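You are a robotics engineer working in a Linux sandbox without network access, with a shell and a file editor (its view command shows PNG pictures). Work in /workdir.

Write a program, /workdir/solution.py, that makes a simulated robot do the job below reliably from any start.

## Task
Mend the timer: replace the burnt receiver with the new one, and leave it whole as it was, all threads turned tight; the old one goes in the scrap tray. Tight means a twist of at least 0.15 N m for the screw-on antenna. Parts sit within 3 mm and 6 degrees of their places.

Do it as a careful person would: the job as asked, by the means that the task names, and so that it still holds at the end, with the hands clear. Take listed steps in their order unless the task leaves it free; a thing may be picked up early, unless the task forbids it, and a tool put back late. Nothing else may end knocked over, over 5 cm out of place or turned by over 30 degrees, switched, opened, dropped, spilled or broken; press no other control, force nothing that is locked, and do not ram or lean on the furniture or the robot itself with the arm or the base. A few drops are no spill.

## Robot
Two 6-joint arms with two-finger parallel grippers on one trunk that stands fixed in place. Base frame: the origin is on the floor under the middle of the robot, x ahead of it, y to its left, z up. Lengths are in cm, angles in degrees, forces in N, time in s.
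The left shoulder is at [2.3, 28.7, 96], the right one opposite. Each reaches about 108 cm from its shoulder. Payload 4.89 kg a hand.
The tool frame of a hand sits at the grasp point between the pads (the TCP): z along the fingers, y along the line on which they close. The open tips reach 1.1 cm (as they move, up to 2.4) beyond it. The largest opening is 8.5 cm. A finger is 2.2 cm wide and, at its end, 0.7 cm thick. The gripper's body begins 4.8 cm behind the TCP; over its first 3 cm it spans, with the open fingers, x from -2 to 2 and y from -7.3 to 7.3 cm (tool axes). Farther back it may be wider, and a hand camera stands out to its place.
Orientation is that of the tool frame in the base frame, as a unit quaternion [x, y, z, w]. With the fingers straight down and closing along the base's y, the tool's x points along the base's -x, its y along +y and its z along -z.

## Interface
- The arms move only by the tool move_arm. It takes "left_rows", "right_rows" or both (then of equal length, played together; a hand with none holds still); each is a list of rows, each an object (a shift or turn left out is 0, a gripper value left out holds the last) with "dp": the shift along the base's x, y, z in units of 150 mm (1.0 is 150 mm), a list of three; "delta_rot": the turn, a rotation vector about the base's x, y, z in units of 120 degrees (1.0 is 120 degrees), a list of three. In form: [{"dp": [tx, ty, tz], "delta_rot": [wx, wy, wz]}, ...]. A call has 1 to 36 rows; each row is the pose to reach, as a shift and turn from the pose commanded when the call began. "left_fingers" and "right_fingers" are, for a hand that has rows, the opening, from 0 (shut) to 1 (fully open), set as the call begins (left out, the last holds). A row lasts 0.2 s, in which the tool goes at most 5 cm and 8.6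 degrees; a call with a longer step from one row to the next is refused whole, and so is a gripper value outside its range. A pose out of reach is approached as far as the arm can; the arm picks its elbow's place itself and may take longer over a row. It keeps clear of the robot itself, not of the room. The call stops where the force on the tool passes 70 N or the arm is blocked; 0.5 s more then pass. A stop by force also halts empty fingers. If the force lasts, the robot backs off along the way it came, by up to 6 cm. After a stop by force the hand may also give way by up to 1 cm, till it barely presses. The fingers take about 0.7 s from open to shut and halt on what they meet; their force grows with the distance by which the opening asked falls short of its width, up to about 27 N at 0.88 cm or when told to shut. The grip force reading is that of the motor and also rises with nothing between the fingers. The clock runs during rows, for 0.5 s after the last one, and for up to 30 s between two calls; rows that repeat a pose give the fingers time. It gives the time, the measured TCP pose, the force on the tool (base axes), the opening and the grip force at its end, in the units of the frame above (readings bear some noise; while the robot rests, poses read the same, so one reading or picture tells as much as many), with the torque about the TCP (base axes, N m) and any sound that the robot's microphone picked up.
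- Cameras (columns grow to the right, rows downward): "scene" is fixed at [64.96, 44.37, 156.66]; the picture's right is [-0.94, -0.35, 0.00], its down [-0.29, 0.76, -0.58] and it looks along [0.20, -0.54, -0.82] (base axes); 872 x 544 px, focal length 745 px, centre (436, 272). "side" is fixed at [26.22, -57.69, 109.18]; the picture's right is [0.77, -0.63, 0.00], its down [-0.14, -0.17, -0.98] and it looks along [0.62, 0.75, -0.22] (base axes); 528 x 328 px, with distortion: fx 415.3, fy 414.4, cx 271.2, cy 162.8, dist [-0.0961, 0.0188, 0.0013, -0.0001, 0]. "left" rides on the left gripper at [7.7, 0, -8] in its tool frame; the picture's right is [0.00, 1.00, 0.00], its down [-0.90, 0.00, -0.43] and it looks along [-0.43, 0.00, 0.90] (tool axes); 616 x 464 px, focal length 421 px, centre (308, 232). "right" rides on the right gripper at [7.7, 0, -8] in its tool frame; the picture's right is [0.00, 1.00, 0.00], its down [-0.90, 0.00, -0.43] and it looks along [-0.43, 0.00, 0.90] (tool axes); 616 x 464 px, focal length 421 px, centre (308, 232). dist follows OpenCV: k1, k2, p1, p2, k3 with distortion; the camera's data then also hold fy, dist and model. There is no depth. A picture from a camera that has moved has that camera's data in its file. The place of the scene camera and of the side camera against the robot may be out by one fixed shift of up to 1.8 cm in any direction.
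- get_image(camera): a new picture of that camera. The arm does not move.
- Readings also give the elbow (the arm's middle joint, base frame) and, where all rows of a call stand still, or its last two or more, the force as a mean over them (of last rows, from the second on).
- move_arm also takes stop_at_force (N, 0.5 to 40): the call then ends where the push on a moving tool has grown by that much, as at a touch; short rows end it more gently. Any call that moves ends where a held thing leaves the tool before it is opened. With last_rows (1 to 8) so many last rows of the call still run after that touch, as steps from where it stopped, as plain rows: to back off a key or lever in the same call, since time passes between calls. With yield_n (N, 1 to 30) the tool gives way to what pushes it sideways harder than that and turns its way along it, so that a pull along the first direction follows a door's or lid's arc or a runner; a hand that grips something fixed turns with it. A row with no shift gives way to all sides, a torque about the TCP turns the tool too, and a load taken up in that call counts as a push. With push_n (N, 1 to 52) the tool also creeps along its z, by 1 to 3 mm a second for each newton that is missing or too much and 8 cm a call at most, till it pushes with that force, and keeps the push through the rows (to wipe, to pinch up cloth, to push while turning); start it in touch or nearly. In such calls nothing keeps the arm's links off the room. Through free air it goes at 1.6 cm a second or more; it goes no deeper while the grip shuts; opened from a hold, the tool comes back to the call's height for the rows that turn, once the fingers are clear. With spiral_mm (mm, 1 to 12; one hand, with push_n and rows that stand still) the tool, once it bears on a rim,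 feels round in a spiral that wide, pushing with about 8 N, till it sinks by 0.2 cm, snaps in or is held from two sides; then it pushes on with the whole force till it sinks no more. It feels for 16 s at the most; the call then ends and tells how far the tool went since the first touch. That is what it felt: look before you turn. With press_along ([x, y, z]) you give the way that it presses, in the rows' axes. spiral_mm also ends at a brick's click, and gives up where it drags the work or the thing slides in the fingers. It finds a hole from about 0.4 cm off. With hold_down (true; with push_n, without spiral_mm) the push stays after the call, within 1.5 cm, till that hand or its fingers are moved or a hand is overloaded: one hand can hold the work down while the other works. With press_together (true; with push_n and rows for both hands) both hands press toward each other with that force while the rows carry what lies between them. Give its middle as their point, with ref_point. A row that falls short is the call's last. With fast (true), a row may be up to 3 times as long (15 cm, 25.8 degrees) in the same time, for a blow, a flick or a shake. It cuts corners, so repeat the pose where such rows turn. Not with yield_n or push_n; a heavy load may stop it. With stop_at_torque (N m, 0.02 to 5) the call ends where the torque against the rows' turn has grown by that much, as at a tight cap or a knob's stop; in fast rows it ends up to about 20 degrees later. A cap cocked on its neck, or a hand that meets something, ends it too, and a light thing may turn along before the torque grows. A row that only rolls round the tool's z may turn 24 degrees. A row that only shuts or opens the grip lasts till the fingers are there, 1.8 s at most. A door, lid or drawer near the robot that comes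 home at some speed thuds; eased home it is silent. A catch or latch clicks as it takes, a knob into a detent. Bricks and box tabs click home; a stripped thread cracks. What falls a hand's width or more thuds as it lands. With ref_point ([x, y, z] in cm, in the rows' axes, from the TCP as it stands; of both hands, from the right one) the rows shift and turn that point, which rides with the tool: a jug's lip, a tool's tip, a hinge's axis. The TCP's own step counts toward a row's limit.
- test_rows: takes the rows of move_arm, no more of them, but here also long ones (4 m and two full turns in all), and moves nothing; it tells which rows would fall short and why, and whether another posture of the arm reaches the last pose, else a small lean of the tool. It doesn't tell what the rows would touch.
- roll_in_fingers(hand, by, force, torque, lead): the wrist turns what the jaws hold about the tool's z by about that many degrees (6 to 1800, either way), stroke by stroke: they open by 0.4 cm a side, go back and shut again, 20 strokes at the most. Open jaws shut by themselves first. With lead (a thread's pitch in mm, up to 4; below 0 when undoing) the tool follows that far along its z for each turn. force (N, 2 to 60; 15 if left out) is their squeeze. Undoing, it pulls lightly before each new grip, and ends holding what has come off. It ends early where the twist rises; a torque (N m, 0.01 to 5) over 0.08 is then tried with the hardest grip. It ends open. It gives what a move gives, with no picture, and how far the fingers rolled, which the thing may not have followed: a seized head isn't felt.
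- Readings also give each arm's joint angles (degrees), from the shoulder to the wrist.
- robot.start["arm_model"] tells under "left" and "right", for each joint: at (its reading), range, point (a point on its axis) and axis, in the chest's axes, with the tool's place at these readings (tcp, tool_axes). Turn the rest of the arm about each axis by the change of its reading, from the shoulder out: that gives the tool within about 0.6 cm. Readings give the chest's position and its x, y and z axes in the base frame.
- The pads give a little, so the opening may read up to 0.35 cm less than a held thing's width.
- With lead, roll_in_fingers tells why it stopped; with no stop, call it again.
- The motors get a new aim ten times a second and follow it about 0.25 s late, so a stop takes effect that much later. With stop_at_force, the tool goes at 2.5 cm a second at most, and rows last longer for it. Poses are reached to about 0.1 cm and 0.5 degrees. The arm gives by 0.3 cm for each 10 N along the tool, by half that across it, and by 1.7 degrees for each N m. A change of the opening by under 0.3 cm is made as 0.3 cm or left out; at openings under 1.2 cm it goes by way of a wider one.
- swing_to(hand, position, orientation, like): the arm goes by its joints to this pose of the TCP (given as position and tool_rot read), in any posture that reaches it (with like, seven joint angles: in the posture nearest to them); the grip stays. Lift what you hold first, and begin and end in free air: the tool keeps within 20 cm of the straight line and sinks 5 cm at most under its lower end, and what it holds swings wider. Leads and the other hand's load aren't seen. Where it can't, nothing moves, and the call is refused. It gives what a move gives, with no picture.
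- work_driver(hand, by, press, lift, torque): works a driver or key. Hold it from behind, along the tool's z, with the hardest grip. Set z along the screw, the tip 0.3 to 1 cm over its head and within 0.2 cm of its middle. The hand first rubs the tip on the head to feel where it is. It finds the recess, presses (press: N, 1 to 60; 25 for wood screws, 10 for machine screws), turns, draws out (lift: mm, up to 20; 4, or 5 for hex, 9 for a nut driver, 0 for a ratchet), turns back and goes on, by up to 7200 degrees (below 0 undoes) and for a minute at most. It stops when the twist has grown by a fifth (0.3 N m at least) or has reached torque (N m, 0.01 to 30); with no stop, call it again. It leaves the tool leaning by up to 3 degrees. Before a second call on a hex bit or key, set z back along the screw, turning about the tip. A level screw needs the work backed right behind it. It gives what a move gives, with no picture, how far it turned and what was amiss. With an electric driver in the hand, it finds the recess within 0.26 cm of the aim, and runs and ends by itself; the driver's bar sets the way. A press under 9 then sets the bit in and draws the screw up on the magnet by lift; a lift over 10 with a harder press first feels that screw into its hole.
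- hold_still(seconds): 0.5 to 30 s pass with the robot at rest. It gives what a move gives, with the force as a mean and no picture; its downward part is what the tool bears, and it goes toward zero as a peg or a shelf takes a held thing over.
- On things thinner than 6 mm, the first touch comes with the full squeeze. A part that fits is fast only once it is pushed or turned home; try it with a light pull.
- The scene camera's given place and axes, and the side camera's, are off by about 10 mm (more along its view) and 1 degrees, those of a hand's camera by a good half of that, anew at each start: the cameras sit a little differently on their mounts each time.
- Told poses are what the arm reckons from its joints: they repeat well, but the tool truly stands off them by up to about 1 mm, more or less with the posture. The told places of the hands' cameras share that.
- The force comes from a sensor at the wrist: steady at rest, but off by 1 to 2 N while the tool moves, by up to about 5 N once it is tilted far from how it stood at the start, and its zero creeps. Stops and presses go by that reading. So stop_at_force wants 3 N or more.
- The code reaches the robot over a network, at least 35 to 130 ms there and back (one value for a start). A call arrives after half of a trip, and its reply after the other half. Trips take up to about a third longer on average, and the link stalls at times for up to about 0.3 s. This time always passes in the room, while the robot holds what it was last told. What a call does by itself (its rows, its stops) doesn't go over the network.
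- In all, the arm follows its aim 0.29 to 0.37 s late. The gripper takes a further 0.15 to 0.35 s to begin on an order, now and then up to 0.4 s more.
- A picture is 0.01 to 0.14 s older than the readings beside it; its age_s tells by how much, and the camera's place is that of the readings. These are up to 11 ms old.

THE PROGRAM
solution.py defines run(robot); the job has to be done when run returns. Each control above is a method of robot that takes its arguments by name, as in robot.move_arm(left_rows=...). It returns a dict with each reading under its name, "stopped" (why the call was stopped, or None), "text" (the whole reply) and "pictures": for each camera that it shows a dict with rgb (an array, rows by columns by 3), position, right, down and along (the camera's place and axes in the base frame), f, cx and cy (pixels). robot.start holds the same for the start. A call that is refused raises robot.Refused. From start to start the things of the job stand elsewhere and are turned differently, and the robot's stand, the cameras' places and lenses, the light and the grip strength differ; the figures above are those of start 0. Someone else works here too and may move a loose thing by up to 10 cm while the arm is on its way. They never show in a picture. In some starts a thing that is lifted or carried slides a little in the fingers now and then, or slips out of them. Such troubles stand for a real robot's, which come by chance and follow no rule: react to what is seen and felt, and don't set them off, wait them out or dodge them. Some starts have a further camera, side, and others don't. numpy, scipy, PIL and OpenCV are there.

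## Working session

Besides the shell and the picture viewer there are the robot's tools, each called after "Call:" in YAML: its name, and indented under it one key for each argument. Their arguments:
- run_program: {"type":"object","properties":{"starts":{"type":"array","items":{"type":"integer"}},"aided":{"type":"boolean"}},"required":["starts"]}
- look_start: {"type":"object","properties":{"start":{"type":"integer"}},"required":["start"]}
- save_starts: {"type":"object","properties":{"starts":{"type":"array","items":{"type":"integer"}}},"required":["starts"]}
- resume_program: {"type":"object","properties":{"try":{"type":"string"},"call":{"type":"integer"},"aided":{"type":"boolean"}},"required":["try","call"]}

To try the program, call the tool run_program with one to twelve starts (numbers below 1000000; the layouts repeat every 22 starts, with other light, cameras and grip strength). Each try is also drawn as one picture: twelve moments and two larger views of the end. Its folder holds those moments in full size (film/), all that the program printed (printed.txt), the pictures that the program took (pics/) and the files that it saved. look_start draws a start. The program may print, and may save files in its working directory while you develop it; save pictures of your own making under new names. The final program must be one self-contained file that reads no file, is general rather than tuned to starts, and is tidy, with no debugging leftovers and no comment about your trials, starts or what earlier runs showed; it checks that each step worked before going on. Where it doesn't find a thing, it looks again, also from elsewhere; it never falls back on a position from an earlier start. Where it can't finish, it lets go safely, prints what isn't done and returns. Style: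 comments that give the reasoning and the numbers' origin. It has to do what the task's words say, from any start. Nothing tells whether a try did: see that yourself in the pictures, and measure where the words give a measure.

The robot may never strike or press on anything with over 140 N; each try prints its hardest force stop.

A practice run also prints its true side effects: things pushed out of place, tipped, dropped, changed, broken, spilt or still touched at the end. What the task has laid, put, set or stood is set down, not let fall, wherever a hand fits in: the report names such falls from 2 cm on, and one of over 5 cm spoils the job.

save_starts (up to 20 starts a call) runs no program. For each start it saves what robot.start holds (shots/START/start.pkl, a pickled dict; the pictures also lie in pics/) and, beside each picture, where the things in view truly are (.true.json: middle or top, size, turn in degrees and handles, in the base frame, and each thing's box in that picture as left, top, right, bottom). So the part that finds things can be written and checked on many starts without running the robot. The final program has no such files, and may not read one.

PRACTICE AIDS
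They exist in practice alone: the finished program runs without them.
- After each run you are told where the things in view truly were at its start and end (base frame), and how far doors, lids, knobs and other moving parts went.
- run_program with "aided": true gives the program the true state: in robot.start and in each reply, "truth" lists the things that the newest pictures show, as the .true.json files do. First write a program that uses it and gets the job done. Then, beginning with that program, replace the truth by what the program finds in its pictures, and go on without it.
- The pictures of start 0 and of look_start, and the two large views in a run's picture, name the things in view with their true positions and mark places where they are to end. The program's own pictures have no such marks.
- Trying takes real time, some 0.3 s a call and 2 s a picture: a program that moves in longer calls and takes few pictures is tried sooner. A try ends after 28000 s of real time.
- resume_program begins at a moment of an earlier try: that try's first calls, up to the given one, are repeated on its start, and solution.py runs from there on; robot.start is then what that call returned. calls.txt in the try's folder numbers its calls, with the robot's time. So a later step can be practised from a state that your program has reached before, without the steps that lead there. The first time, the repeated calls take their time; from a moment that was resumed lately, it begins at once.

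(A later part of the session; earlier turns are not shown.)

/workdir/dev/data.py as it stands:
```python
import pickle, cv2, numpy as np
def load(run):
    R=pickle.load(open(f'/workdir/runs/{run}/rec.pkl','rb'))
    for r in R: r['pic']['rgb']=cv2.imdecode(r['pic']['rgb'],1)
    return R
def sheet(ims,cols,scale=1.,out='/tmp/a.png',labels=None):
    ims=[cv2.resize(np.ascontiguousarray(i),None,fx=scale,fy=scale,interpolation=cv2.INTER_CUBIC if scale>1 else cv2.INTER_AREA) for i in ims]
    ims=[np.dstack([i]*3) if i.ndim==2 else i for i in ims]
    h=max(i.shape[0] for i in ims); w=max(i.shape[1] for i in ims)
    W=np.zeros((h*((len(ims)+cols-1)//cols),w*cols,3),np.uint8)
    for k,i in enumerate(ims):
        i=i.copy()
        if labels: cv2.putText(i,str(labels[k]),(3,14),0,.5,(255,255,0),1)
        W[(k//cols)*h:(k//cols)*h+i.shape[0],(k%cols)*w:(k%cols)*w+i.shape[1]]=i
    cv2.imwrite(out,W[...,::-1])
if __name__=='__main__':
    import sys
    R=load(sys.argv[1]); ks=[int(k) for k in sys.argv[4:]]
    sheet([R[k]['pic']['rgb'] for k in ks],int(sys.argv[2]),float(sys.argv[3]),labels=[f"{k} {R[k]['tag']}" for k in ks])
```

```bash
cd /workdir/dev; cat parts.py
```

```text
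# ---------------------------------------------------------------- the parts
# Sizes are the parts' own, in cm. Each frame sits in the middle of the part's underside, z up.
def cover_shape(vents):
    """x across, y along; seven vents at either end of the top."""
    shape = Shape().box((-2.8, -7.9, 0), (2.8, 7.9, 5.2), ORANGE, gap=0.6, trim=0.3, crease=False)
    for y in np.outer([-1, 1], 3.4 + 0.6 * np.arange(7)).ravel() if vents else ():
        shape.patch([(-1.6, y - 0.085, 5.2), (1.6, y - 0.085, 5.2), (1.6, y + 0.085, 5.2), (-1.6, y + 0.085, 5.2)],
                    UP, -ORANGE, 0.8)
    return shape.done()


def card_shape(can, board):
    """x along the slot, y through the card: the metal can, the circuit board and its tongue."""
    return (Shape().box((-1.3, -0.4, 1.4), (1.3, 0.4, 3.8), can, gap=0.12, trim=0.06)
            .box((-1.5, -0.08, 0.8), (1.5, 0.08, 3.8), board, gap=0.12, trim=0.02, crease=False)
            .box((-1.1, -0.08, 0), (1.1, 0.08, 0.8), ANY, gap=0.12, trim=0.02, crease=False, skip=[(2, 1)]).done())


def sockets_shape():
    """The four beige sockets, in the timer's frame (x to the back, y along it, z = 0 on the table)."""
    shape = Shape()
    for y in SLOTS:
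        shape.box((-1.58, y - 0.47, 2.1), (1.58, y + 0.47, 2.9), unit([1, 1, 0]), gap=0.15, trim=0.05)
    return shape.done()


SLOTS = (-5.8, -2.6, 2.6, 5.8)
SEAT_COVER, SEAT_CARD, SEAT_ANTENNA, STUD_TOP, HOLDER_CARD = 1.4, 2.2, 6.6, 7.4, 0.8   # heights over the table
TRAY_FLOOR = 0.4
COVER_BOX, COVER = cover_shape(False), cover_shape(True)
CARD, BURNT = card_shape(ANY, GREEN), card_shape(DARK, DARK)
SOCKETS = sockets_shape()
HOLDER = Shape().box((-2.8, -2.8, 0), (2.8, 2.8, 0.5), DARK, gap=0.3, trim=0.3, crease=False).done()
TRAY = Shape().box((-4, -4.8, 0), (4, 4.8, 2.4), RED, gap=0.4, trim=0.8, crease=False).done()
# The antenna's black body; its narrower brass foot, 0.9 cm high, hardly shows from above.
ANTENNA = Shape().lathe([(1.39, 0.92), (1.39, 2.0), (1.31, 3.53), (1.02, 4.1)], DARK).done()
LEVEL = np.eye(3)


def nearer(view, pose, by):
    return frame(unit(view.camera[:3, 3] - pose[:3, 3]) * by) @ pose


def spot_cover(view):
    """Places where a picture shows the upright cover, best first; its size tells how far away it is.

    The leaflet's drawings of it are half its size, so they come out far below any table.
    """
    found = []
    for pixel, area in blobs(view, hued(view, 8, 40))[:6]:
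        distance = view.f * np.sqrt(110 / area)          # it shows about 110 cm2 from any side
        if distance > 190:
            break
        middle = apply(view.camera, np.r_[(pixel - view.centre) / view.f, 1] * distance)
        tries = [slide(COVER_BOX, view, nearer(view, frame(middle - UP * 2.6, turn(UP, yaw)), by * distance), 3, 5)
                 for yaw in range(0, 180, 10) for by in (-0.16, -0.08, 0, 0.08, 0.16, 0.28)]
        for pose in best_of(tries, 3):
            pose, share = fit(COVER_BOX, [view], pose, [4, 4, 4, 0, 0, 6], (8, 6, 4, 3, 2))
            if share > 0.5 and pose[2, 3] > 45:
                found.append((share, pose))
    return best_of(found, 6)


def sight_cover(view, guess, reach=3.5):
    """The cover's pose from one picture. The vents repeat, so its outline has to fit first."""
    pose, = best_of(slide(COVER_BOX, view, nearer(view, guess, by), reach, 6) for by in np.linspace(-1, 1, 7) * reach)
    pose, _ = fit(COVER_BOX, [view], pose, [0.5, 0.5, 1, 2, 2, 4], (14, 10, 7, 5, 3))
    return fit(COVER, [view], pose, [0.5, 0.5, 1, 4, 4, 4], (3, 3, 2, 2, 2))


def calibrate(arm, sightings, seat):
    """Find where the hand's camera truly sits, and where the seated cover is for this arm.

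    Each sighting is a hand pose and the cover's pose in the camera's frame. The cover is level and
    stays put, so only the right mount makes all of them agree. Returns the seat and the misfit (cm).
    """
    def poses(x):
        return arm.told_mount @ step_of(x[:6]), seat @ step_of(np.r_[x[6:9], 0, 0, x[9]])

    def misfits(x):
        mount, cover = poses(x)
        rows = [x[:3] / 0.8, x[3:6] / 0.6]               # the told mount is good to 0.8 cm and 0.6 degrees
        for hand, seen in sightings:
            # From 22 cm the top is sighted to 0.04 cm and 0.25 degrees, from farther off much worse.
            off = np.linalg.inv(cover @ frame(UP * 5.2)) @ hand @ mount @ seen @ frame(UP * 5.2)
            weight = min(1, 26 / np.linalg.norm(apply(seen, UP * 5.2))) ** 4
            rows += [off[:3, 3] / 0.04 * weight, rotvec(off[:3, :3]) / 0.25 * weight]
        return np.concatenate(rows)

    solution = least_squares(misfits, np.zeros(10))
    arm.mount, cover = poses(solution.x)
    return cover, 0.04 * np.abs(solution.fun[6:].reshape(-1, 6)[:, :3]).max()


class Thing:
    """A loose thing: how it looks, how it can lie, and where it was last seen."""

    def __init__(self, name, shape, mask, area, blur, stances, period=180):
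        self.name, self.shape, self.mask, self.area, self.blur = name, shape, mask, area, blur
        self.stances, self.period = stances, period
        self.pose, self.known = None, False

    middle = property(lambda self: apply(self.pose, self.shape.middle))

    def detect(self, view, floor, where=lambda p: True):
        """(share, pose) for each patch of its colour and size, taken to lie on a floor at this height."""
        found = []
        for pixel, count in blobs(view, self.mask(view))[:25]:
            spot = view.hit(pixel, floor + self.shape.middle[2] / 2)
            area = count * (np.linalg.norm(spot - view.camera[:3, 3]) / view.f) ** 2
            if not (self.area[0] < area < self.area[1] and where(spot)):
                continue
            tries = [slide(self.shape, view, frame([*spot[:2], floor], turn(UP, yaw)) @ stance, 2.2, self.blur, LEVEL[:2])
                     for stance in self.stances for yaw in range(0, self.period, 10)]
            fits = [fit(self.shape, [view], pose, [0.5, 0.5, 0, 0, 0, 8], (self.blur + 2, 4, 3, 2, 2), axes=LEVEL)
                    for pose in best_of(tries, 4)]
            found.append(max(fits, key=lambda pair: pair[1])[::-1])
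        return sorted(found, key=lambda pair: -pair[0])


class TableMap:
    """Which parts of the table top round the timer were seen to be bare, in cells of 0.25 cm."""

    def __init__(self, timer, views):
        self.timer, self.grid = timer, np.arange(-40, 40, 0.25)
        cells = np.stack(np.meshgrid(self.grid, self.grid, [0.0], indexing="ij"), -1)[:, :, 0]
        # The strips before and behind the timer are mostly bare; from there the even surface is followed
        # until an edge ends it: a thing, the leaflet or the table's rim.
        seed = (np.abs(np.abs(cells[..., 0]) - 5) < 1) & (np.abs(cells[..., 1]) < 9)
        self.bare = np.zeros(seed.shape, bool)
        for view in views + views:
            uv = view.project(apply(timer, cells))
            shown = sample(np.pad(view.open_sight()[3:-3, 3:-3], 3).astype(np.uint8) * 255, uv) > 250
            colour = np.log(cv2.GaussianBlur(sample(view.smooth, uv), (0, 0), 0.8) + 10)
            grey = np.ptp(colour, axis=2) < 0.35
            even = np.hypot(*np.gradient(colour, axis=(0, 1))).max(2) < 0.025
            regions, _ = ndimage.label(shown & grey & even)
            overlap = np.bincount(regions[(seed & (cells[..., 0] < 0)) | self.bare], minlength=regions.max() + 1)
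            overlap[0] = 0
            self.bare |= overlap[regions] > max(60, overlap.max() / 4)
        # Specks and scratches under about 1 cm across are no obstacles.
        holes, _ = ndimage.label(~self.bare)
        self.bare |= np.bincount(holes.ravel())[holes] < 40
        self.clear = ndimage.distance_transform_edt(self.bare) * 0.25
        # The bare table ends at the leaflet's foot; things before it only ever make it seem nearer.
        along = np.flatnonzero(np.abs(self.grid) < 16)
        ends = np.where(self.bare[:, along], self.grid[:, None], -40).max(0)
        lines = [(slope, np.percentile(ends - slope * self.grid[along], 80)) for slope in np.linspace(-0.4, 0.4, 41)]
        self.leaflet = max(lines, key=lambda line: np.sum(np.abs(ends - line[0] * self.grid[along] - line[1]) < 0.5))

    def into_leaflet(self, points):
        """How far points lie behind the leaflet's face, which leans back by nearly 30 degrees."""
        x, y, z = np.moveaxis(apply(np.linalg.inv(self.timer), points), -1, 0)
        return x - self.leaflet[0] * y - self.leaflet[1] - 0.5 * z

    def room(self, points):
        """How far each point is from anything but bare table."""
        index = np.round((apply(np.linalg.inv(self.timer), points)[..., :2] - self.grid[0]) / 0.25).astype(int)
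        index = np.clip(index, 0, len(self.grid) - 1)
        return self.clear[index[..., 0], index[..., 1]]


def things():
    flat, on_side, on_top = turn([1, 0, 0], 90), turn([0, 1, 0], 90), turn([1, 0, 0], 180)
    lying = [CARD.resting(R) for R in (flat, flat.T, on_side, on_side.T, on_top)]
    return (Thing("antenna", ANTENNA, blackish, (2.5, 30), 4, [np.eye(4), ANTENNA.resting(flat), ANTENNA.resting(flat.T)]),
            Thing("cover", COVER_BOX, lambda view: hued(view, 8, 40), (25, 260), 6, [np.eye(4)]),
            Thing("burnt receiver", BURNT, blackish, (1, 30), 2.5, lying),
            Thing("new receiver", CARD, lambda view: hued(view, 90, 175, 0.3), (0.08, 6), 2.5, lying),
            Thing("holder", HOLDER, blackish, (10, 60), 4, [np.eye(4)], 90),
            Thing("scrap tray", TRAY, lambda view: hued(view, -30, 8), (25, 180), 6, [np.eye(4)]))
```

```bash
cd /workdir/dev; cat job.py
```

```text
# ---------------------------------------------------------------- grips
# pose: the tool in the thing's frame; width: what the shut fingers should read; cost: how much it is disliked.
Grip = namedtuple("Grip", "pose opening width cost")


def grip_at(point, R, back, opening, width, cost):
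    return Grip(frame(np.array(point) - R[:, 2] * back, R), opening, width, cost)


# Across the cover's middle. Leaning the other way would bring the camera too near its top.
COVER_GRIPS = [grip_at([0, 0, 4.1], tool(yaw, tilt), 0, 8.0, 5.6, -tilt / 2)
               for yaw in (90, -90) for tilt in (0, -10, -20, -30)]
# By the card's faces, with the tips just short of the can's middle. Opened wider than 1.45 cm, or leaning
# less than 22 degrees, a finger's shoulder would meet the stud beside the inner slots.
FACE_GRIPS = [grip_at([0, 0, 2.6], tool(yaw, tilt), 1.95, 1.45, 0.8, (tilt - 22) / 2)
              for yaw in (0, 180) for tilt in (22, 28, 35)]
ANTENNA_GRIP = grip_at([0, 0, 2.7], tool(0), 0, 4.6, 2.75, 0)


def hand_boxes(opening):
    """Fingers, gripper body, wrist, camera and cable plug in the tool frame."""
    rest = [((-2, -7.3, -7.8), (2, 7.3, -4.8)), ((-4.2, -4.5, -24), (4.2, 4.5, -7.8)),
            ((4, -2, -12), (10, 2, -7.2)), ((-7, -2.5, -13), (-3, 2.5, -8.5))]
    return finger_boxes(opening) + [(np.array(low, float), np.array(high, float)) for low, high in rest]


def skin(low, high, gap=0.5):
    """Points on the top and the sides of a box."""
    x, y, z = np.meshgrid(*(np.linspace(a, b, 2 + int((b - a) / gap)) for a, b in zip(low, high)), indexing="ij")
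    outer = np.ones(x.shape, bool)
    outer[1:-1, 1:-1, :-1] = False
    return np.c_[x[outer], y[outer], z[outer]]


TIMER_SKIN = np.concatenate([skin((-2.8, -7.9, 0), (2.8, 7.9, 2.1)), skin((-1.2, -10.2, 0), (1.2, 10.2, 0.5)),
                             skin((-0.3, -0.3, 2.1), (0.3, 0.3, STUD_TOP))])
TRAY_SKIN = skin(TRAY.low, TRAY.high)
TRAY_SKIN[(np.abs(TRAY_SKIN[:, :2]) < TRAY.high[:2] - 0.55).all(1), 2] = TRAY_FLOOR


# ---------------------------------------------------------------- the job
class Job:
    def __init__(self, robot):
        self.robot = robot
        readings = dict(robot.start)
        self.arms = [Arm(robot, name, readings) for name in ("left", "right")]
        # An idle hand waits before its own shoulder, a little under its first height.
        self.homes = {arm: frame([arm.base[0] + 46, arm.base[1] * 0.8, arm.p[2] - 5], DOWN) for arm in self.arms}
        self.able = []                      # the arms that reach the timer and whose cameras are calibrated
        self.things = self.antenna, self.cover, self.burnt, self.card, self.holder, self.tray = things()
        self.timer = self.map = self.slot = None

    table = property(lambda self: self.timer[2, 3])
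    facing = property(lambda self: heading(self.timer[:3, 0]))

    def on_timer(self, arm, height, along=0.0):
        return (arm.timer if arm else self.timer) @ frame([0, along, height])

    # ------------------------------------------------------------ getting about
    def safe_height(self, arm):
        """The TCP height at which hand and load pass 1.3 cm over the timer, the tallest thing about."""
        top = max([STUD_TOP] + [thing.shape.high[2] + thing.pose[2, 3] - self.table for thing in (self.antenna, self.cover)
                                if thing.known and thing is not arm.held])
        load = arm.p[2] - apply(arm.held.pose, arm.held.shape.at)[:, 2].min() if arm.held else 0
        return self.table + top + max(load, 2.6) + 1.3

    def over(self, arm, pose):
        return arm.leaned(raised(pose, max(0, self.safe_height(arm) - pose[2, 3])))

    def send_home(self, arm):
        here = frame(arm.aim_p, arm.aim_R)
        if np.linalg.norm(arm.aim_p - self.homes[arm][:3, 3]) > 1:
            arm.go(*([self.over(arm, here)] if self.timer is not None else []), self.homes[arm], step=4, rest=0)

    def travel(self, arm, pose, **options):
        """Up, across and down to a pose, with the other arm out of the way."""
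        for other in self.arms:
            if other is not arm:
                self.send_home(other)
        here = frame(arm.aim_p, arm.aim_R)
        far = np.linalg.norm((pose - here)[:2, 3]) > 1.5 or np.linalg.norm(rotvec(pose[:3, :3] @ arm.aim_R.T)) > 20
        via = [self.over(arm, end) for end in (here, pose) if far and end[2, 3] < self.safe_height(arm) - 0.3]
        if not arm.go(*via, pose, step=2.5 if arm.held else 4, **options):
            raise Failed(f"the {arm.name} arm was stopped on its way ({arm.readings['stopped']})")

    def viewpoint(self, arm, target, yaw, tilt, distance):
        """The hand's pose for a picture of a point, with the point a little above the picture's middle."""
        R = tool(yaw, tilt)
        eye = target - R @ arm.mount[:3, :3] @ unit([0, -0.08, 1]) * distance
        return arm.leaned(frame(eye - R @ arm.mount[:3, 3], R), target, 1.0)

    def look(self, arm, target, yaw=None, tilt=0, distance=22):
        """A picture of a point, from farther off if the hand would come too near to something."""
        for extra in range(0, 21, 2):
            pose = self.viewpoint(arm, target, self.facing if yaw is None else yaw, tilt, distance + extra)
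            if self.overlap(arm, pose, 8.5, self.obstacles()) < -1.5:
                break
        self.travel(arm, pose, opening=8.5)
        return arm.picture()

    def nearest_arm(self, point):
        return max(self.able, key=lambda arm: arm.slack(frame(point + UP * 10, DOWN)))

    # ------------------------------------------------------------ what is in the way
    def good_cards(self, arm=None):
        return [self.on_timer(arm, SEAT_CARD, y) for y in SLOTS if y != self.slot]

    def obstacles(self, but=None):
        points = [apply(self.timer, TIMER_SKIN)] + [apply(pose, skin(CARD.low, CARD.high)) for pose in self.good_cards()]
        for thing in self.things:
            if thing.known and thing is not but and all(thing is not arm.held for arm in self.arms):
                points.append(apply(thing.pose, TRAY_SKIN if thing is self.tray else skin(thing.shape.low, thing.shape.high)))
        return np.concatenate(points)

    def overlap(self, arm, pose, opening, obstacles):
        """How deep the hand at this pose would be in the table, the leaflet or an obstacle; below 0 it is clear."""
        boxes = hand_boxes(opening)
        points = apply(pose, np.concatenate([corners(low, high) for low, high in boxes]))
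        wrist = arm.wrist_joints(pose)                   # the wrist's housings are about 6 cm in radius
        depths = [self.table - points[:, 2].min(), self.table + 6 - wrist[:, 2].min()]
        if self.map:
            depths += [self.map.into_leaflet(points).max(), self.map.into_leaflet(wrist).max() + 6]
        near = apply(np.linalg.inv(pose), obstacles[np.linalg.norm(obstacles - pose[:3, 3], axis=1) < 16])
        if len(near):
            depths += [np.minimum(near - low, high - near).min(1).max() for low, high in boxes]
        return max(depths)

    def hardship(self, arm, pose, grip, rise, obstacles):
        """A cost for holding a thing at this tool pose and lifting it straight by `rise`; inf if it can't be."""
        slack = min(arm.slack(pose), arm.slack(raised(pose, rise)))
        twist = abs(arm.twist(pose[:3, 3], pose[:3, :3]))
        if slack < 0.3 or twist > 165 or pose[2, 2] > -0.45:
            return np.inf
        overlap = self.overlap(arm, pose, grip.opening, obstacles)
        return np.inf if overlap > 0.35 else 6 * max(0, 3 - slack) + 0.02 * twist + 25 * max(0, overlap + 0.1)

    def plan(self, thing, pose, grips, goals, rise):
        """The easiest (cost, arm, grip, goal) for taking a thing from a pose to one of the (cost, goal)s."""
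        obstacles, best = self.obstacles(thing), (np.inf, None, None, None)
        for arm in self.able:
            for grip in grips:
                first = grip.cost + self.hardship(arm, pose @ grip.pose, grip, rise, obstacles)
                for extra, goal in goals:
                    if first + extra < best[0]:
                        cost = first + extra + self.hardship(arm, goal @ grip.pose, grip, rise, obstacles)
                        best = min(best, (cost, arm, grip, goal), key=lambda option: option[0])
        return best

    def free_spots(self, thing, half_length, wanted, count=12):
        """(cost, pose) for bare places near the timer, parallel to it, with `wanted` cm round the thing's axis."""
        grid = np.stack(np.meshgrid(np.arange(-24, 4.0), np.arange(-28, 29.0), [0.0]), -1).reshape(-1, 3)
        axis = apply(self.timer, grid[:, None] + np.outer(np.linspace(-half_length, half_length, 5), [0, 1, 0]))
        room = np.minimum(self.map.room(axis), cKDTree(self.obstacles(thing)[:, :2]).query(axis[..., :2])[0]).min(1)
        cost = 8 * np.maximum(0, wanted - room) + 0.3 * np.linalg.norm(grid, axis=1)
        cost[room < wanted - 3] = np.inf
        spots = []
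        while len(spots) < count and np.isfinite(cost.min()):
            k = cost.argmin()
            spots.append((cost[k], self.timer @ frame(grid[k])))
            cost[np.linalg.norm(grid - grid[k], axis=1) < 3] = np.inf
        if not spots:
            raise Failed(f"there is no free place for the {thing.name}")
        return spots

    # ------------------------------------------------------------ finding things
    def hiding(self, but, arm):
        """What may stand between a camera and the thing it looks at."""
        return ([(thing.shape, thing.pose) for thing in (self.cover, self.burnt, self.card) if thing.known and thing is not but]
                + [(CARD, pose) for pose in self.good_cards(arm)])

    def cover_guesses(self):
        """Where the cover may be: by the fixed cameras, then with the arms aside, then by the hands' cameras."""
        pictures = self.robot.start["pictures"]
        fixed = [name for name in ("scene", "side") if name in pictures]
        for name in fixed:
            yield from spot_cover(View(pictures[name]))[:1]
        for arm in self.arms:
            self.send_home(arm)
        for name in fixed:
            yield from spot_cover(View(self.robot.get_image(camera=name)["pictures"][name]))[:2]
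        for arm in self.arms:
            for yaw in (0, -40, 40):
                arm.go(frame(self.homes[arm][:3, 3] + UP * 5, tool(yaw, 15)))
                yield from spot_cover(arm.picture())[:2]
            self.send_home(arm)

    def survey(self, arm, seat):
        """Two wide pictures and four close ones from all round; they calibrate this arm's camera.

        Returns the pictures, or none if they don't show the cover at about this seat.
        """
        views, sightings = [], []
        top, side = apply(seat, UP * 5.2), 1 if arm.name == "left" else -1
        wide = [(apply(seat, [-4, along * side, -SEAT_COVER]), 0, 0, 42) for along in (13, -13)]
        close = [(top, -65 * side, 12, 22), (top, 0, 32, 21), (top, 45 * side, 5, 24), (top, 0, 3, 23)]
        arm.mount, misfit = arm.told_mount, np.inf
        for target, yaw, tilt, distance in wide[:1] + close + wide[1:]:
            pose = self.viewpoint(arm, target, self.facing + yaw, tilt, distance)
            if arm.slack(pose) < 0.5 or pose[2, 2] > -0.65 or (views and distance > 40 and len(self.able) + (arm is self.arms[0]) > 0
                                                              and self.both_reach):
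                continue
            if not views:
                # Until a hand's camera has confirmed the place, the hand stays above all that stands on the table.
                pose = arm.leaned(raised(pose, max(0, self.homes[arm][2, 3] - pose[2, 3])), target, 1.0)
            self.travel(arm, pose, opening=8.5)
            views.append(arm.picture())
            seen, share = sight_cover(views[-1], seat, 2.0 if sightings else 5.0)
            if share > 0.7:
                sightings.append((views[-1].hand, np.linalg.inv(views[-1].camera) @ seen))
                seat, misfit = calibrate(arm, sightings, seat)
                top = apply(seat, UP * 5.2)
            elif not sightings:
                return []
        if len(sightings) < 3 or misfit > 0.25:
            return []
        arm.timer = raised(seat, -SEAT_COVER)
        return views

    def find_timer(self):
        for seat in self.cover_guesses():
            # The timer's x points to its back, away from the robot.
            if seat[:3, 0] @ seat[:3, 3] < 0:
                seat = seat @ frame([0, 0, 0], turn(UP, 180))
            self.timer, views = raised(seat, -SEAT_COVER), []
            self.antenna.pose, self.antenna.known = self.on_timer(None, SEAT_ANTENNA), True
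            near = [arm for arm in self.arms if arm.slack(frame(seat[:3, 3] + UP * 8, DOWN)) > -6]
            self.both_reach = len(near) == 2
            for arm in near:
                seen = self.survey(arm, self.on_timer(None, SEAT_COVER))
                if seen:
                    views += seen
                    self.able.append(arm)
                    self.timer = arm.timer
            if self.able:
                break
            self.timer, self.antenna.known = None, False
        else:
            raise Failed("the timer was not found")
        self.cover.pose, self.cover.known = self.on_timer(None, SEAT_COVER), True
        self.antenna.pose = self.on_timer(None, SEAT_ANTENNA)
        self.map = TableMap(self.timer, views)
        for thing in (self.tray, self.holder):
            found = [hit for view in views if view.camera[2, 3] > self.table + 30
                     for hit in thing.detect(view, self.table, self.on_table)]
            if found:
                thing.pose = best_of(found)[0]
                thing.known = max(share for share, _ in found) > 0.6

    def on_table(self, point):
        """Whether a point lies on this table, before the leaflet and not on the timer."""
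        x, y, _ = apply(np.linalg.inv(self.timer), point)
        return -26 < x and abs(y) < 33 and self.map.into_leaflet(point) < 1.5 and not (abs(x) < 2.8 and abs(y) < 7.9)

    def track(self, arm, thing, views, least=0.55):
        """Measure a thing anew where it was last seen."""
        shape, blur = thing.shape, thing.blur
        starts = [thing.pose, slide(shape, views[-1], thing.pose, 0.7, blur, LEVEL[:2])[1]]
        spread = [0.4, 0.4, 0.05, 0, 0, 0 if thing is self.antenna else 4]
        pose, share = max((fit(shape, views, start, spread, (blur + 1, 3, 2, 2), self.hiding(thing, arm), LEVEL)
                           for start in starts), key=lambda pair: pair[1])
        if share < least:
            thing.known = False
            raise Astray(f"the {thing.name} is not where it was")
        thing.pose = pose

    def find(self, thing):
        """Look for a thing round the place where it was, and confirm it from nearer and from another side."""
        centre = self.timer[:3, 3] if thing.pose is None else np.r_[thing.middle[:2], self.table]
< truncated lines 271-276 >
...               if share < 0.4:
                    break
                middle = apply(pose, thing.shape.middle)
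                closer = self.look(arm, middle, self.facing + 30, 0, 16 + thing.shape.high[1])
                again = thing.detect(closer, self.table, lambda point: np.linalg.norm((point - middle)[:2]) < 5)
                if again and again[0][0] > 0.6:
                    before, thing.pose, thing.known = thing.pose, again[0][1], True
                    # Of the poses that look the same, the one turned least from before is meant.
                    if before is not None and thing.pose[2, 2] > 0.9:
                        turned = heading(thing.pose[:3, 0]) - heading(before[:3, 0])
                        thing.pose = thing.pose @ frame([0, 0, 0], turn(UP, wrap(turned, thing.period) - turned))
                    return
        raise Failed(f"the {thing.name} was not found")

    def measure_board(self, arm, views):
        """The sockets give the timer's place more exactly than the cover, which has 1 mm of play."""
        pose, share = fit(SOCKETS, views, arm.timer, [0.2, 0.2, 0.04, 0, 0, 0.5], (5, 3, 2, 2), self.hiding(None, arm))
        if share > 0.4:
            arm.timer = pose

    def measure_hold(self, arm, view):
        """See how the held thing sits; between flat pads it can only slide and turn in their plane."""
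        thing = arm.held
        shape = COVER if thing is self.cover else thing.shape
        pivot = frame(apply(arm.hold, shape.middle))
        tries = []
        for x, z, pitch in corners((-0.5, -0.5, -7), (0.5, 0.5, 7), 3):
            start = view.hand @ pivot @ step_of([x, 0, z, 0, pitch, 0]) @ np.linalg.inv(pivot) @ arm.hold
            pose, share = fit(shape, [view], start, [0.3, 0.04, 0.3, 0.4, 3, 0.4], (6, 4, 2, 2), axes=view.hand[:3, :3])
            tries.append((share - 0.03 * np.linalg.norm((pose - view.hand @ arm.hold)[:3, 3]), pose))
        if max(share for share, _ in tries) > 0.45:
            thing.pose = best_of(tries)[0]
            arm.hold = np.linalg.inv(view.hand) @ thing.pose

    # ------------------------------------------------------------ taking and putting
    def pick(self, arm, thing, grip, check):
        """Close in on a thing in three stages and grip it; check(view) measures its pose anew each time."""
        back = lambda by: thing.pose @ grip.pose @ frame([0, 0, -by])
        clear = 3.6 if grip.opening < 4 else thing.shape.high[2] + 1.5
        self.travel(arm, self.over(arm, back(clear)), opening=grip.opening)
        check(arm.picture())
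        if self.over(arm, back(clear))[2, 3] > back(clear)[2, 3] + 1.5:
            arm.go(arm.leaned(back(clear)), step=2)
            check(arm.picture())
        try:
            if not arm.steer(back(0), step=0.8, stop_at_force=5):
                thing.known = False
                raise Astray(f"the fingers met something on the way to the {thing.name}")
            check(arm.picture())
            off = (np.linalg.inv(arm.pose) @ back(0))[:3, 3]
            if np.linalg.norm(off) > 0.6:
                raise Astray(f"the {thing.name} has moved")
            if np.linalg.norm(off) > 0.12:
                arm.steer(back(0), step=0.3, stop_at_force=5)
            if abs(arm.fingers(0) - grip.width + 0.15) > 0.4:
                arm.fingers(grip.opening)
                thing.known = False
                raise Astray(f"the fingers did not shut on the {thing.name}")
        except Astray:
            self.withdraw(arm, clear)
            raise
        self.take(arm, thing)

    def take(self, arm, thing):
        """Note what the shut fingers hold; they have squared it up between them."""
        hold = np.linalg.inv(arm.pose) @ thing.pose
        axis = max(hold[:3, :2].T, key=lambda axis: abs(axis[1]))
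        skew = np.cross(axis * np.sign(axis[1]), [0, 1, 0])
        middle = apply(hold, thing.shape.middle)
        arm.hold = frame(middle * [1, 0, 1], Rotation.from_rotvec(skew).as_matrix()) @ frame(-middle) @ hold
        arm.held, arm.held_width = thing, arm.width

    def withdraw(self, arm, by):
        arm.go(arm.leaned(frame(arm.aim_p - arm.aim_R[:, 2] * by, arm.aim_R), slack=0.3), step=1.5)

    def lift(self, arm, by, limit):
        """Straight up, but never pulling harder than `limit` N."""
        pose = arm.leaned(raised(frame(arm.aim_p, arm.aim_R), by), slack=0.05)
        return arm.go(pose, step=0.5, rest=0, stop_at_force=limit)

    def set_down(self, arm, goal, opening):
        """Lower the held thing till it bears on its place and let go. False, still holding, if it bears too high."""
        thing = arm.held
        aim = lambda: goal @ np.linalg.inv(arm.hold)
        self.travel(arm, arm.leaned(raised(aim(), 5.5)))
        self.measure_hold(arm, arm.picture())
        arm.go(raised(aim(), -0.8), step=0.5, rest=0, stop_at_force=3.5)
        if arm.p[2] - aim()[2, 3] > 0.7:
            self.lift(arm, 2, 10)
            return False
        arm.let_go(opening)
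        self.withdraw(arm, thing.shape.high[2] + 2)
        return True

    def park(self, arm, grip, spots):
        thing = arm.held
        for _ in range(4):
            obstacles = self.obstacles(thing)
            costs = [cost + self.hardship(arm, spot @ grip.pose, grip, 6, obstacles) for cost, spot in spots]
            if not np.isfinite(min(costs, default=np.inf)):
                break
            spot = spots[int(np.argmin(costs))][1]
            if self.set_down(arm, spot, grip.opening):
                self.track(arm, thing, [arm.picture()])
                return
            spots = [other for other in spots if np.linalg.norm((other[1] - spot)[:3, 3]) > 6]
        raise Failed(f"there is no free place for the {thing.name}")

    # ------------------------------------------------------------ the six steps
    def antenna_arm(self):
        return max(self.able, key=lambda arm: arm.slack(self.on_timer(arm, SEAT_ANTENNA) @ ANTENNA_GRIP.pose))

    def antenna_off(self):
        arm, antenna = self.antenna_arm(), self.antenna
        antenna.pose = self.on_timer(arm, SEAT_ANTENNA)
        self.travel(arm, self.over(arm, antenna.pose @ ANTENNA_GRIP.pose), opening=ANTENNA_GRIP.opening)
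        self.track(arm, antenna, [arm.picture()])
        if not arm.steer(antenna.pose @ ANTENNA_GRIP.pose, step=0.8, stop_at_force=5):
            raise Failed("the fingers could not get round the antenna")
        height = arm.aim_p[2]
        # Strokes of 300 degrees on a thread of 1 mm pitch and about six turns. After each, a pull of
        # 0.3 cm: the hand follows it only if the antenna is off.
        for _ in range(14):
            arm.roll(-150 - arm.twist(arm.aim_p, arm.aim_R), rise=height - arm.aim_p[2])
            if abs(arm.fingers(0) - ANTENNA_GRIP.width) > 0.5:
                raise Failed("the fingers did not shut on the antenna")
            arm.roll(300, rise=0.08)
            before = arm.p[2]
            arm.shift(UP * 0.3)
            if arm.p[2] - before > 0.18:
                antenna.pose = frame([*arm.p[:2], arm.timer[2, 3] + SEAT_ANTENNA + 0.6 + arm.p[2] - before],
                                     arm.R @ DOWN)
                self.take(arm, antenna)
                if self.lift(arm, 1.2, 8):
                    break
                arm.held = None
            arm.shift(UP * (before - arm.p[2] if arm.readings["stopped"] else -0.3), rest=0)
            arm.fingers(4.2)
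        else:
            raise Failed("the antenna does not come off")
        arm.roll(wrap(self.facing - heading(-arm.aim_R[:, 0])))
        # The cover needs the best place, so the antenna keeps off it.
        seated = self.cover.pose
        self.cover.pose = self.plan(self.cover, seated, COVER_GRIPS, self.free_spots(self.cover, 5.5, 6.5), 7)[3]
        if self.cover.pose is None:
            raise Failed("there is no free place for the cover")
        spots = self.free_spots(antenna, 0, 6)
        self.cover.pose = seated
        self.park(arm, ANTENNA_GRIP, spots)

    def cover_off(self):
        cover = self.cover
        spots = self.free_spots(cover, 5.5, 6.5)
        _, arm, grip, _ = self.plan(cover, cover.pose, COVER_GRIPS, spots, 7)
        if not arm:
            raise Failed("no hand reaches the cover")
        cover.pose = self.on_timer(arm, SEAT_COVER)
        self.pick(arm, cover, grip, lambda view: self.track(arm, cover, [view]))
        if not self.lift(arm, STUD_TOP - SEAT_COVER + 0.8, 15):
            raise Failed("the cover does not lift")
        self.park(arm, grip, spots)

    def see_board(self, arm):
        views = [self.look(arm, apply(arm.timer, UP * 3.5), self.facing + yaw, tilt, 19) for yaw, tilt in ((20, -5), (0, 15))]
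        self.measure_board(arm, views)
        return views

    def burnt_out(self):
        burnt, tray = self.burnt, self.tray
        if not tray.known:
            self.find(tray)
        arm = self.nearest_arm(tray.middle)
        views = self.see_board(arm)
        # The burnt receiver is the one whose can is black instead of bright metal.
        top = corners((-0.9, -0.2, 3.8), (0.9, 0.2, 3.8), 4)
        shine = [np.median([sample(view.smooth, view.project(apply(self.on_timer(arm, SEAT_CARD, y), top))) for view in views])
                 for y in SLOTS]
        if min(shine) > 0.65 * np.median(shine):
            raise Failed("no receiver looks burnt")
        self.slot = SLOTS[int(np.argmin(shine))]
        burnt.pose, burnt.known = self.on_timer(arm, SEAT_CARD, self.slot), True
        in_tray = lambda: [(0, tray.pose @ frame(UP * TRAY_FLOOR, turn(UP, yaw))) for yaw in range(0, 360, 15)]
        _, chosen, grip, goal = self.plan(burnt, burnt.pose, FACE_GRIPS, in_tray(), 5)
        if not chosen:
            raise Failed("no hand reaches both the burnt receiver and the tray")
        if chosen is not arm:
            arm = chosen
            self.see_board(arm)

        def check(view):
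            self.measure_board(arm, [view])
            burnt.pose = self.on_timer(arm, SEAT_CARD, self.slot)

        self.pick(arm, burnt, grip, check)
        if not self.lift(arm, 1.6, 30):
            raise Failed("the burnt receiver does not come out")
        self.travel(arm, self.over(arm, goal @ np.linalg.inv(arm.hold)))
        self.track(arm, tray, [arm.picture()], 0.4)
        if not self.set_down(arm, frame(apply(tray.pose, UP * TRAY_FLOOR), goal[:3, :3]), 2.6):
            raise Failed("the burnt receiver did not reach the tray's floor")
        burnt.known = False

    def new_in(self):
        card, holder = self.card, self.holder
        arm = self.nearest_arm(holder.middle if holder.known else self.timer[:3, 3])
        if not holder.known:
            self.find(holder)
        view = self.look(arm, holder.middle + UP * 2, self.facing + 25, 0, 20)
        self.track(arm, holder, [view])
        # The holder is square: the card in it tells which way its slot runs.
        fits = [(fit(CARD, [view], holder.pose @ frame(UP * HOLDER_CARD, turn(UP, yaw)), [0.15, 0.15, 0.1, 2, 2, 2], (4, 3, 2))[1],
                 holder.pose @ frame([0, 0, 0], turn(UP, yaw))) for yaw in (0, 90)]
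        holder.pose = best_of(fits)[0]
        card.pose, card.known = holder.pose @ frame(UP * HOLDER_CARD), True
        seats = [(0, self.on_timer(None, SEAT_CARD, self.slot) @ frame([0, 0, 0], turn(UP, yaw))) for yaw in (0, 180)]
        _, arm, grip, goal = self.plan(card, card.pose, FACE_GRIPS, seats, 5)
        if not arm:
            raise Failed("no hand reaches both the new receiver and its socket")

        def check(view):
            self.track(arm, holder, [view])
            card.pose = holder.pose @ frame(UP * HOLDER_CARD)

        self.pick(arm, card, grip, check)
        self.lift(arm, 1.6, 10)
        flip = np.linalg.inv(self.on_timer(None, SEAT_CARD, self.slot)) @ goal
        aim = lambda: self.on_timer(arm, SEAT_CARD, self.slot) @ flip @ np.linalg.inv(arm.hold)
        self.travel(arm, self.over(arm, aim()))
        for height in (2.6, 1.1):
            view = arm.picture()
            self.measure_hold(arm, view)
            self.measure_board(arm, [view])
            arm.steer(raised(aim(), height), step=1, stop_at_force=5)
        self.measure_hold(arm, arm.picture())
        arm.steer(raised(aim(), 0.95), step=0.3)
        arm.press(26, 3)
        arm.let_go(grip.opening)
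        self.withdraw(arm, 5)
        arm.picture()

    def cover_on(self):
        cover = self.cover
        if not cover.known:
            self.find(cover)
        _, arm, grip, _ = self.plan(cover, cover.pose, COVER_GRIPS, [(0, self.on_timer(None, SEAT_COVER))], 7)
        if not arm:
            raise Failed("no hand reaches the cover")
        self.pick(arm, cover, grip, lambda view: self.track(arm, cover, [view]))
        aim = lambda: self.on_timer(arm, SEAT_COVER) @ np.linalg.inv(arm.hold)
        self.travel(arm, raised(aim(), STUD_TOP - SEAT_COVER + 1.2))
        self.measure_hold(arm, arm.picture())
        arm.steer(raised(aim(), STUD_TOP - SEAT_COVER + 0.5), step=0.5)
        arm.steer(raised(aim(), 1.5), step=0.6, stop_at_force=5)
        self.measure_hold(arm, arm.picture())
        arm.steer(raised(aim(), 1.2), step=0.3, stop_at_force=5)
        arm.shift(UP * -1.7, step=0.3, stop_at_force=8)
        arm.let_go(grip.opening)
        self.withdraw(arm, 7)
        arm.picture()

    def antenna_on(self):
        arm, antenna = self.antenna_arm(), self.antenna
        if not antenna.known:
            self.find(antenna)
        antenna.pose = frame(antenna.pose[:3, 3], self.timer[:3, :3])
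        self.pick(arm, antenna, ANTENNA_GRIP, lambda view: self.track(arm, antenna, [view]))
        aim = lambda: self.on_timer(arm, SEAT_ANTENNA) @ np.linalg.inv(arm.hold)
        self.travel(arm, arm.leaned(raised(aim(), 2.2), slack=0.1))
        self.measure_hold(arm, arm.picture())
        arm.steer(arm.leaned(raised(aim(), 1.1), slack=0.05), step=0.5)
        arm.steer(raised(aim(), 0.2), step=0.2, stop_at_force=4)
        arm.held = None
        height = aim()[2, 3]
        for _ in range(12):
            twist = arm.twist(arm.p, arm.R)
            if not arm.roll(-150 - twist, 15, -0.08 * (150 + twist) / 300, stop_at_torque=0.12):
                break
            arm.fingers(4.2)
            arm.roll(150 - arm.twist(arm.aim_p, arm.aim_R), rise=height - arm.aim_p[2])
            arm.fingers(0)
        if arm.twist(arm.p, arm.R) < -110:
            arm.fingers(4.2)
            arm.roll(100)
            arm.fingers(0)
        for _ in range(12):
            arm.roll(-4)
            if arm.read("moment")[2] > 0.27:
                break
        arm.fingers(ANTENNA_GRIP.opening)
        self.withdraw(arm, 5)
        arm.picture()


def run(robot):
    job = Job(robot)
    for step in (job.find_timer, job.antenna_off, job.cover_off, job.burnt_out, job.new_in, job.cover_on, job.antenna_on):
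        step()
    for arm in job.arms:
        job.send_home(arm)
```

```bash
cd /workdir/dev; cat log.py; cat t.py
```

```text
# ---- dev only
import pickle as _pk, traceback as _tb, functools as _ft, time as _tm
np.set_printoptions(precision=2, suppress=True, linewidth=200)
_L=[]; _REC=[]; _TR={'truth':[]}; _J={}; _TAG=['']
def _log(*a):
    _L.append(' '.join(str(x) for x in a))
_HALF={'timer cover':2.6,'receiver':1.9,'burnt receiver':1.9,'screw-on antenna':2.05,'card holder':.75,'scrap tray':1.2}
_NAME={'antenna':'screw-on antenna','cover':'timer cover','burnt receiver':'burnt receiver','new receiver':'receiver','holder':'card holder','scrap tray':'scrap tray'}
def _err(thing):
    if thing is None or thing.pose is None: return ''
    n=_NAME[thing.name]; c=apply(thing.pose,UP*_HALF[n]); ts=[t for t in _TR['truth'] if t['name']==n and 'centre' in t]
    s=f"{thing.name} at {c} yaw {heading(thing.pose[:3,0]):.1f} tilt {np.degrees(np.arccos(np.clip(thing.pose[2,2],-1,1))):.1f}"
    if not ts: return s
    t=min(ts,key=lambda t:np.linalg.norm(c-t['centre']))
    return s+f" ERR {c-t['centre']} dyaw {wrap(heading(thing.pose[:3,0])-t['yaw']-90,90):.1f} truetilt {t['tilt']}"
_oc=Arm._call
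def _call(A,rows,end,**o):
    try: return _oc(A,rows,end,**o)
    finally:
        r=A.readings; oo={k[-12:]:(round(v,2) if not isinstance(v,list) else '') for k,v in o.items()}
        _log(f"    {A.name[0]} t{r['time']} n{len(rows)} {oo or ''} p{A.p} e{A.p-end[0]} F{A.force.round(1)} Mz{A.read('moment')[2]} w{A.width}",(r['stopped'] or '')[:160],r.get('heard','') or '', (r['text'][-400:].replace('\n',' ') if 'spiral_mm' in o and 0 else ''))
Arm._call=_call
def _picture(A):
    r=A.robot.get_image(camera=A.name); v=View(r['pictures'][A.name],A); _TR['truth']=r.get('truth',[])
    p=dict(r['pictures'][A.name]); p['rgb']=cv2.imencode('.png',p['rgb'])[1]; J=_J['job']
    _REC.append(dict(tag=_TAG[0],hand=A.name,cam=A.name,pic=p,p=A.p,R=A.R,w=A.width,truth=_TR['truth'],time=A.readings['time'],mount=A.mount,timer=A.timer,
        held=A.held and A.held.name,hold=A.hold,poses={t.name:(t.pose,t.known) for t in J.things},slot=J.slot))
    _log(f"   pic {len(_REC)-1}"); return v
Arm.picture=_picture
_SH=[]
_of=fit
def fit(*a,**k):
    r=_of(*a,**k); _SH.append(r[1]); return r
def _wrap(name,after=None,top=False):
    f=getattr(Job,name,None)
    if f is None: return
    def g(J,*a,**k):
        _J['job']=J; n=len(_SH); t0=_tm.process_time()
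        if top: _TAG[0]=name; _log('STEP',name,[x.name for x in a if hasattr(x,'name')])
        try: r=f(J,*a,**k)
        except (Astray,Failed) as e:
            if not hasattr(e,'told'): e.told=1; _log('  !!',name,type(e).__name__,e,'share %.2f'%max(_SH[n:],default=0))
            raise
        if after: _log('  ',name,after(J,r,*a),'share %.2f'%max(_SH[n:],default=0),'%.1fs'%(_tm.process_time()-t0))
        return r
    setattr(Job,name,g)
def _timer(T): return f"{T[:3,3]} {heading(T[:3,0]):.2f}" if T is not None else None
for _n in 'find_timer antenna_off cover_off burnt_out new_in cover_on antenna_on find stand_up recover check_all give_up'.split(): _wrap(_n,(lambda J,r,*a:_err(a[0])) if _n=='find' else None,top=True)
_wrap('survey',lambda J,r,A,*a:f"{A.name} {len(r)} timer {_timer(A.timer)} mount {(np.linalg.inv(A.told_mount)@A.mount)[:3,3]}")
_wrap('track',lambda J,r,A,t,*a:_err(t))
_wrap('measure_hold',lambda J,r,A,*a:f"hold {apply(A.hold,A.held.shape.middle)} "+_err(A.held))
_wrap('measure_board',lambda J,r,A,*a:_timer(A.timer))
_wrap('take',lambda J,r,A,*a:f"hold {apply(A.hold,A.held.shape.middle)}")
_wrap('plan',lambda J,r,t,*a:f"{t.name} cost {r[0]:.1f} {r[1] and r[1].name} {r[2] and (rotvec(r[2].pose[:3,:3]@DOWN).round(0),r[2].opening)} goal {r[3] is not None and r[3][:3,3]}")
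_run=run
def run(robot):
    try: _run(robot)
    except Exception as e:
        _log(_tb.format_exc()); print('EXC',repr(e)[:200])
    finally:
        open('log.txt','w').write('\n'.join(_L)); _pk.dump(_REC,open('rec.pkl','wb'))
        print([l.strip()[:90] for l in _L if '!!' in l][:8])
import sys; sys.path.insert(0,'/workdir/dev')
from data import *
np.set_printoptions(precision=3,suppress=True,linewidth=160)
import os,time
def srcs(*n):
    for f in n: exec(open('/workdir/dev/'+f).read(),globals())
srcs('core.py','vis.py','parts.py')
RUNS=['010_start3','010_start2','010_start7','010_start14','010_start15','010_start1','009_start8','009_start1']
HALF={'timer cover':2.6,'receiver':1.9,'burnt receiver':1.9,'screw-on antenna':2.05,'card holder':.75,'scrap tray':1.2}
class FA:
    def __init__(s,n): s.name=n; s.mount=None; s.timer=None
def tposes(v,name):
    return [frame(t['centre'],turn(UP,t['yaw']+90))@frame(-UP*HALF[name]) for t in v.truth if t['name']==name and 'centre' in t]
def tpose(v,name,k=0): return tposes(v,name)[k]
def views(run,cal=True,log=False):
    arms={n:FA(n) for n in('left','right')}; out=[]
    for r in load(run):
        A=arms[r['hand']]; A.pose,A.width=frame(r['p'],r['R']),r['w']
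        v=View(r['pic'],A if r['cam']!='scene' else None); v.tag=r['tag']; v.truth=r['truth']; v.rec=r; out.append(v)
        if A.mount is None and v.arm: A.mount=A.told_mount=np.linalg.inv(v.hand)@v.told
    if cal:
        for A in arms.values():
            S=[]
            for v in out:
                if v.arm is A and v.tag in('calib','cov_above','ant_above'):
                    P0=tpose(v,'timer cover'); P,sh=sight_cover(v,P0)
                    if sh>.7: S.append((v.hand,np.linalg.inv(v.camera)@P))
                    elif log: print('bad',v.tag,sh)
            if len(S)<2: continue
            seat,mis=calibrate(A,S,P0); A.timer=seat@frame(-UP*1.4); A.err=np.linalg.inv(P0)@seat
            if log: print(run,A.name,len(S),A.err[:3,3],rotvec(A.err[:3,:3])[2].round(2),round(mis,3))
    return out
def draw(v,items,box=None,z=3,others=(),extra=None):
    im=(255*(np.clip(v.rgb,0,255)/255)**.7).astype(np.uint8); pts=np.concatenate([outline(s,p,v,others)[1] for s,p in items]+([v.project(extra)] if extra is not None else []))
    if box is None: c=(pts.min(0)+pts.max(0))/2; h=int((pts.max(0)-pts.min(0)).max()/2+10); box=(c,h)
    c,h=box; s=z*70/h
    M=np.array([[s,0,s*(h-c[0])],[0,s,s*(h-c[1])]]); im=cv2.warpAffine(im,M,(140*z,140*z),flags=cv2.INTER_CUBIC)
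    for p in pts@M[:,:2].T+M[:,2]: cv2.circle(im,tuple((p*16).astype(int)),16,(255,255,0),-1,cv2.LINE_AA,4)
    return im
def rect(v,P,ax,lo,hi,res=.01):
    "rectified picture of a plane: P frame, ax two axis vectors, ranges; with a 1 cm tick grid"
    a=np.arange(lo[0],hi[0],res); b=np.arange(hi[1],lo[1],-res); g=np.stack(np.meshgrid(a,b),-1)
    im=sample(v.rgb,v.project(apply(P,g@np.array(ax,float)))); im=(255*(np.clip(im,0,255)/255)**.7).astype(np.uint8)
    for x in np.arange(np.ceil(lo[0]*2),hi[0]*2)/2:
        for y in np.arange(np.ceil(lo[1]*2),hi[1]*2)/2: cv2.circle(im,(int(round((x-lo[0])/res)),int(round((hi[1]-y)/res))),2 if x%1==0 and y%1==0 else 1,(255,0,0) if x==0 or y==0 else (255,255,0),-1)
    return im
def views2(run):
    out=[]
    for r in load(run):
        A=FA(r['hand']); A.pose,A.width,A.mount,A.timer,A.hold=frame(r['p'],r['R']),r['w'],r['mount'],r['timer'],r['hold']
        v=View(r['pic'],A); v.tag=r['tag']; v.truth=r['truth']; v.rec=r; v.k=len(out); out.append(v)
    return out
```

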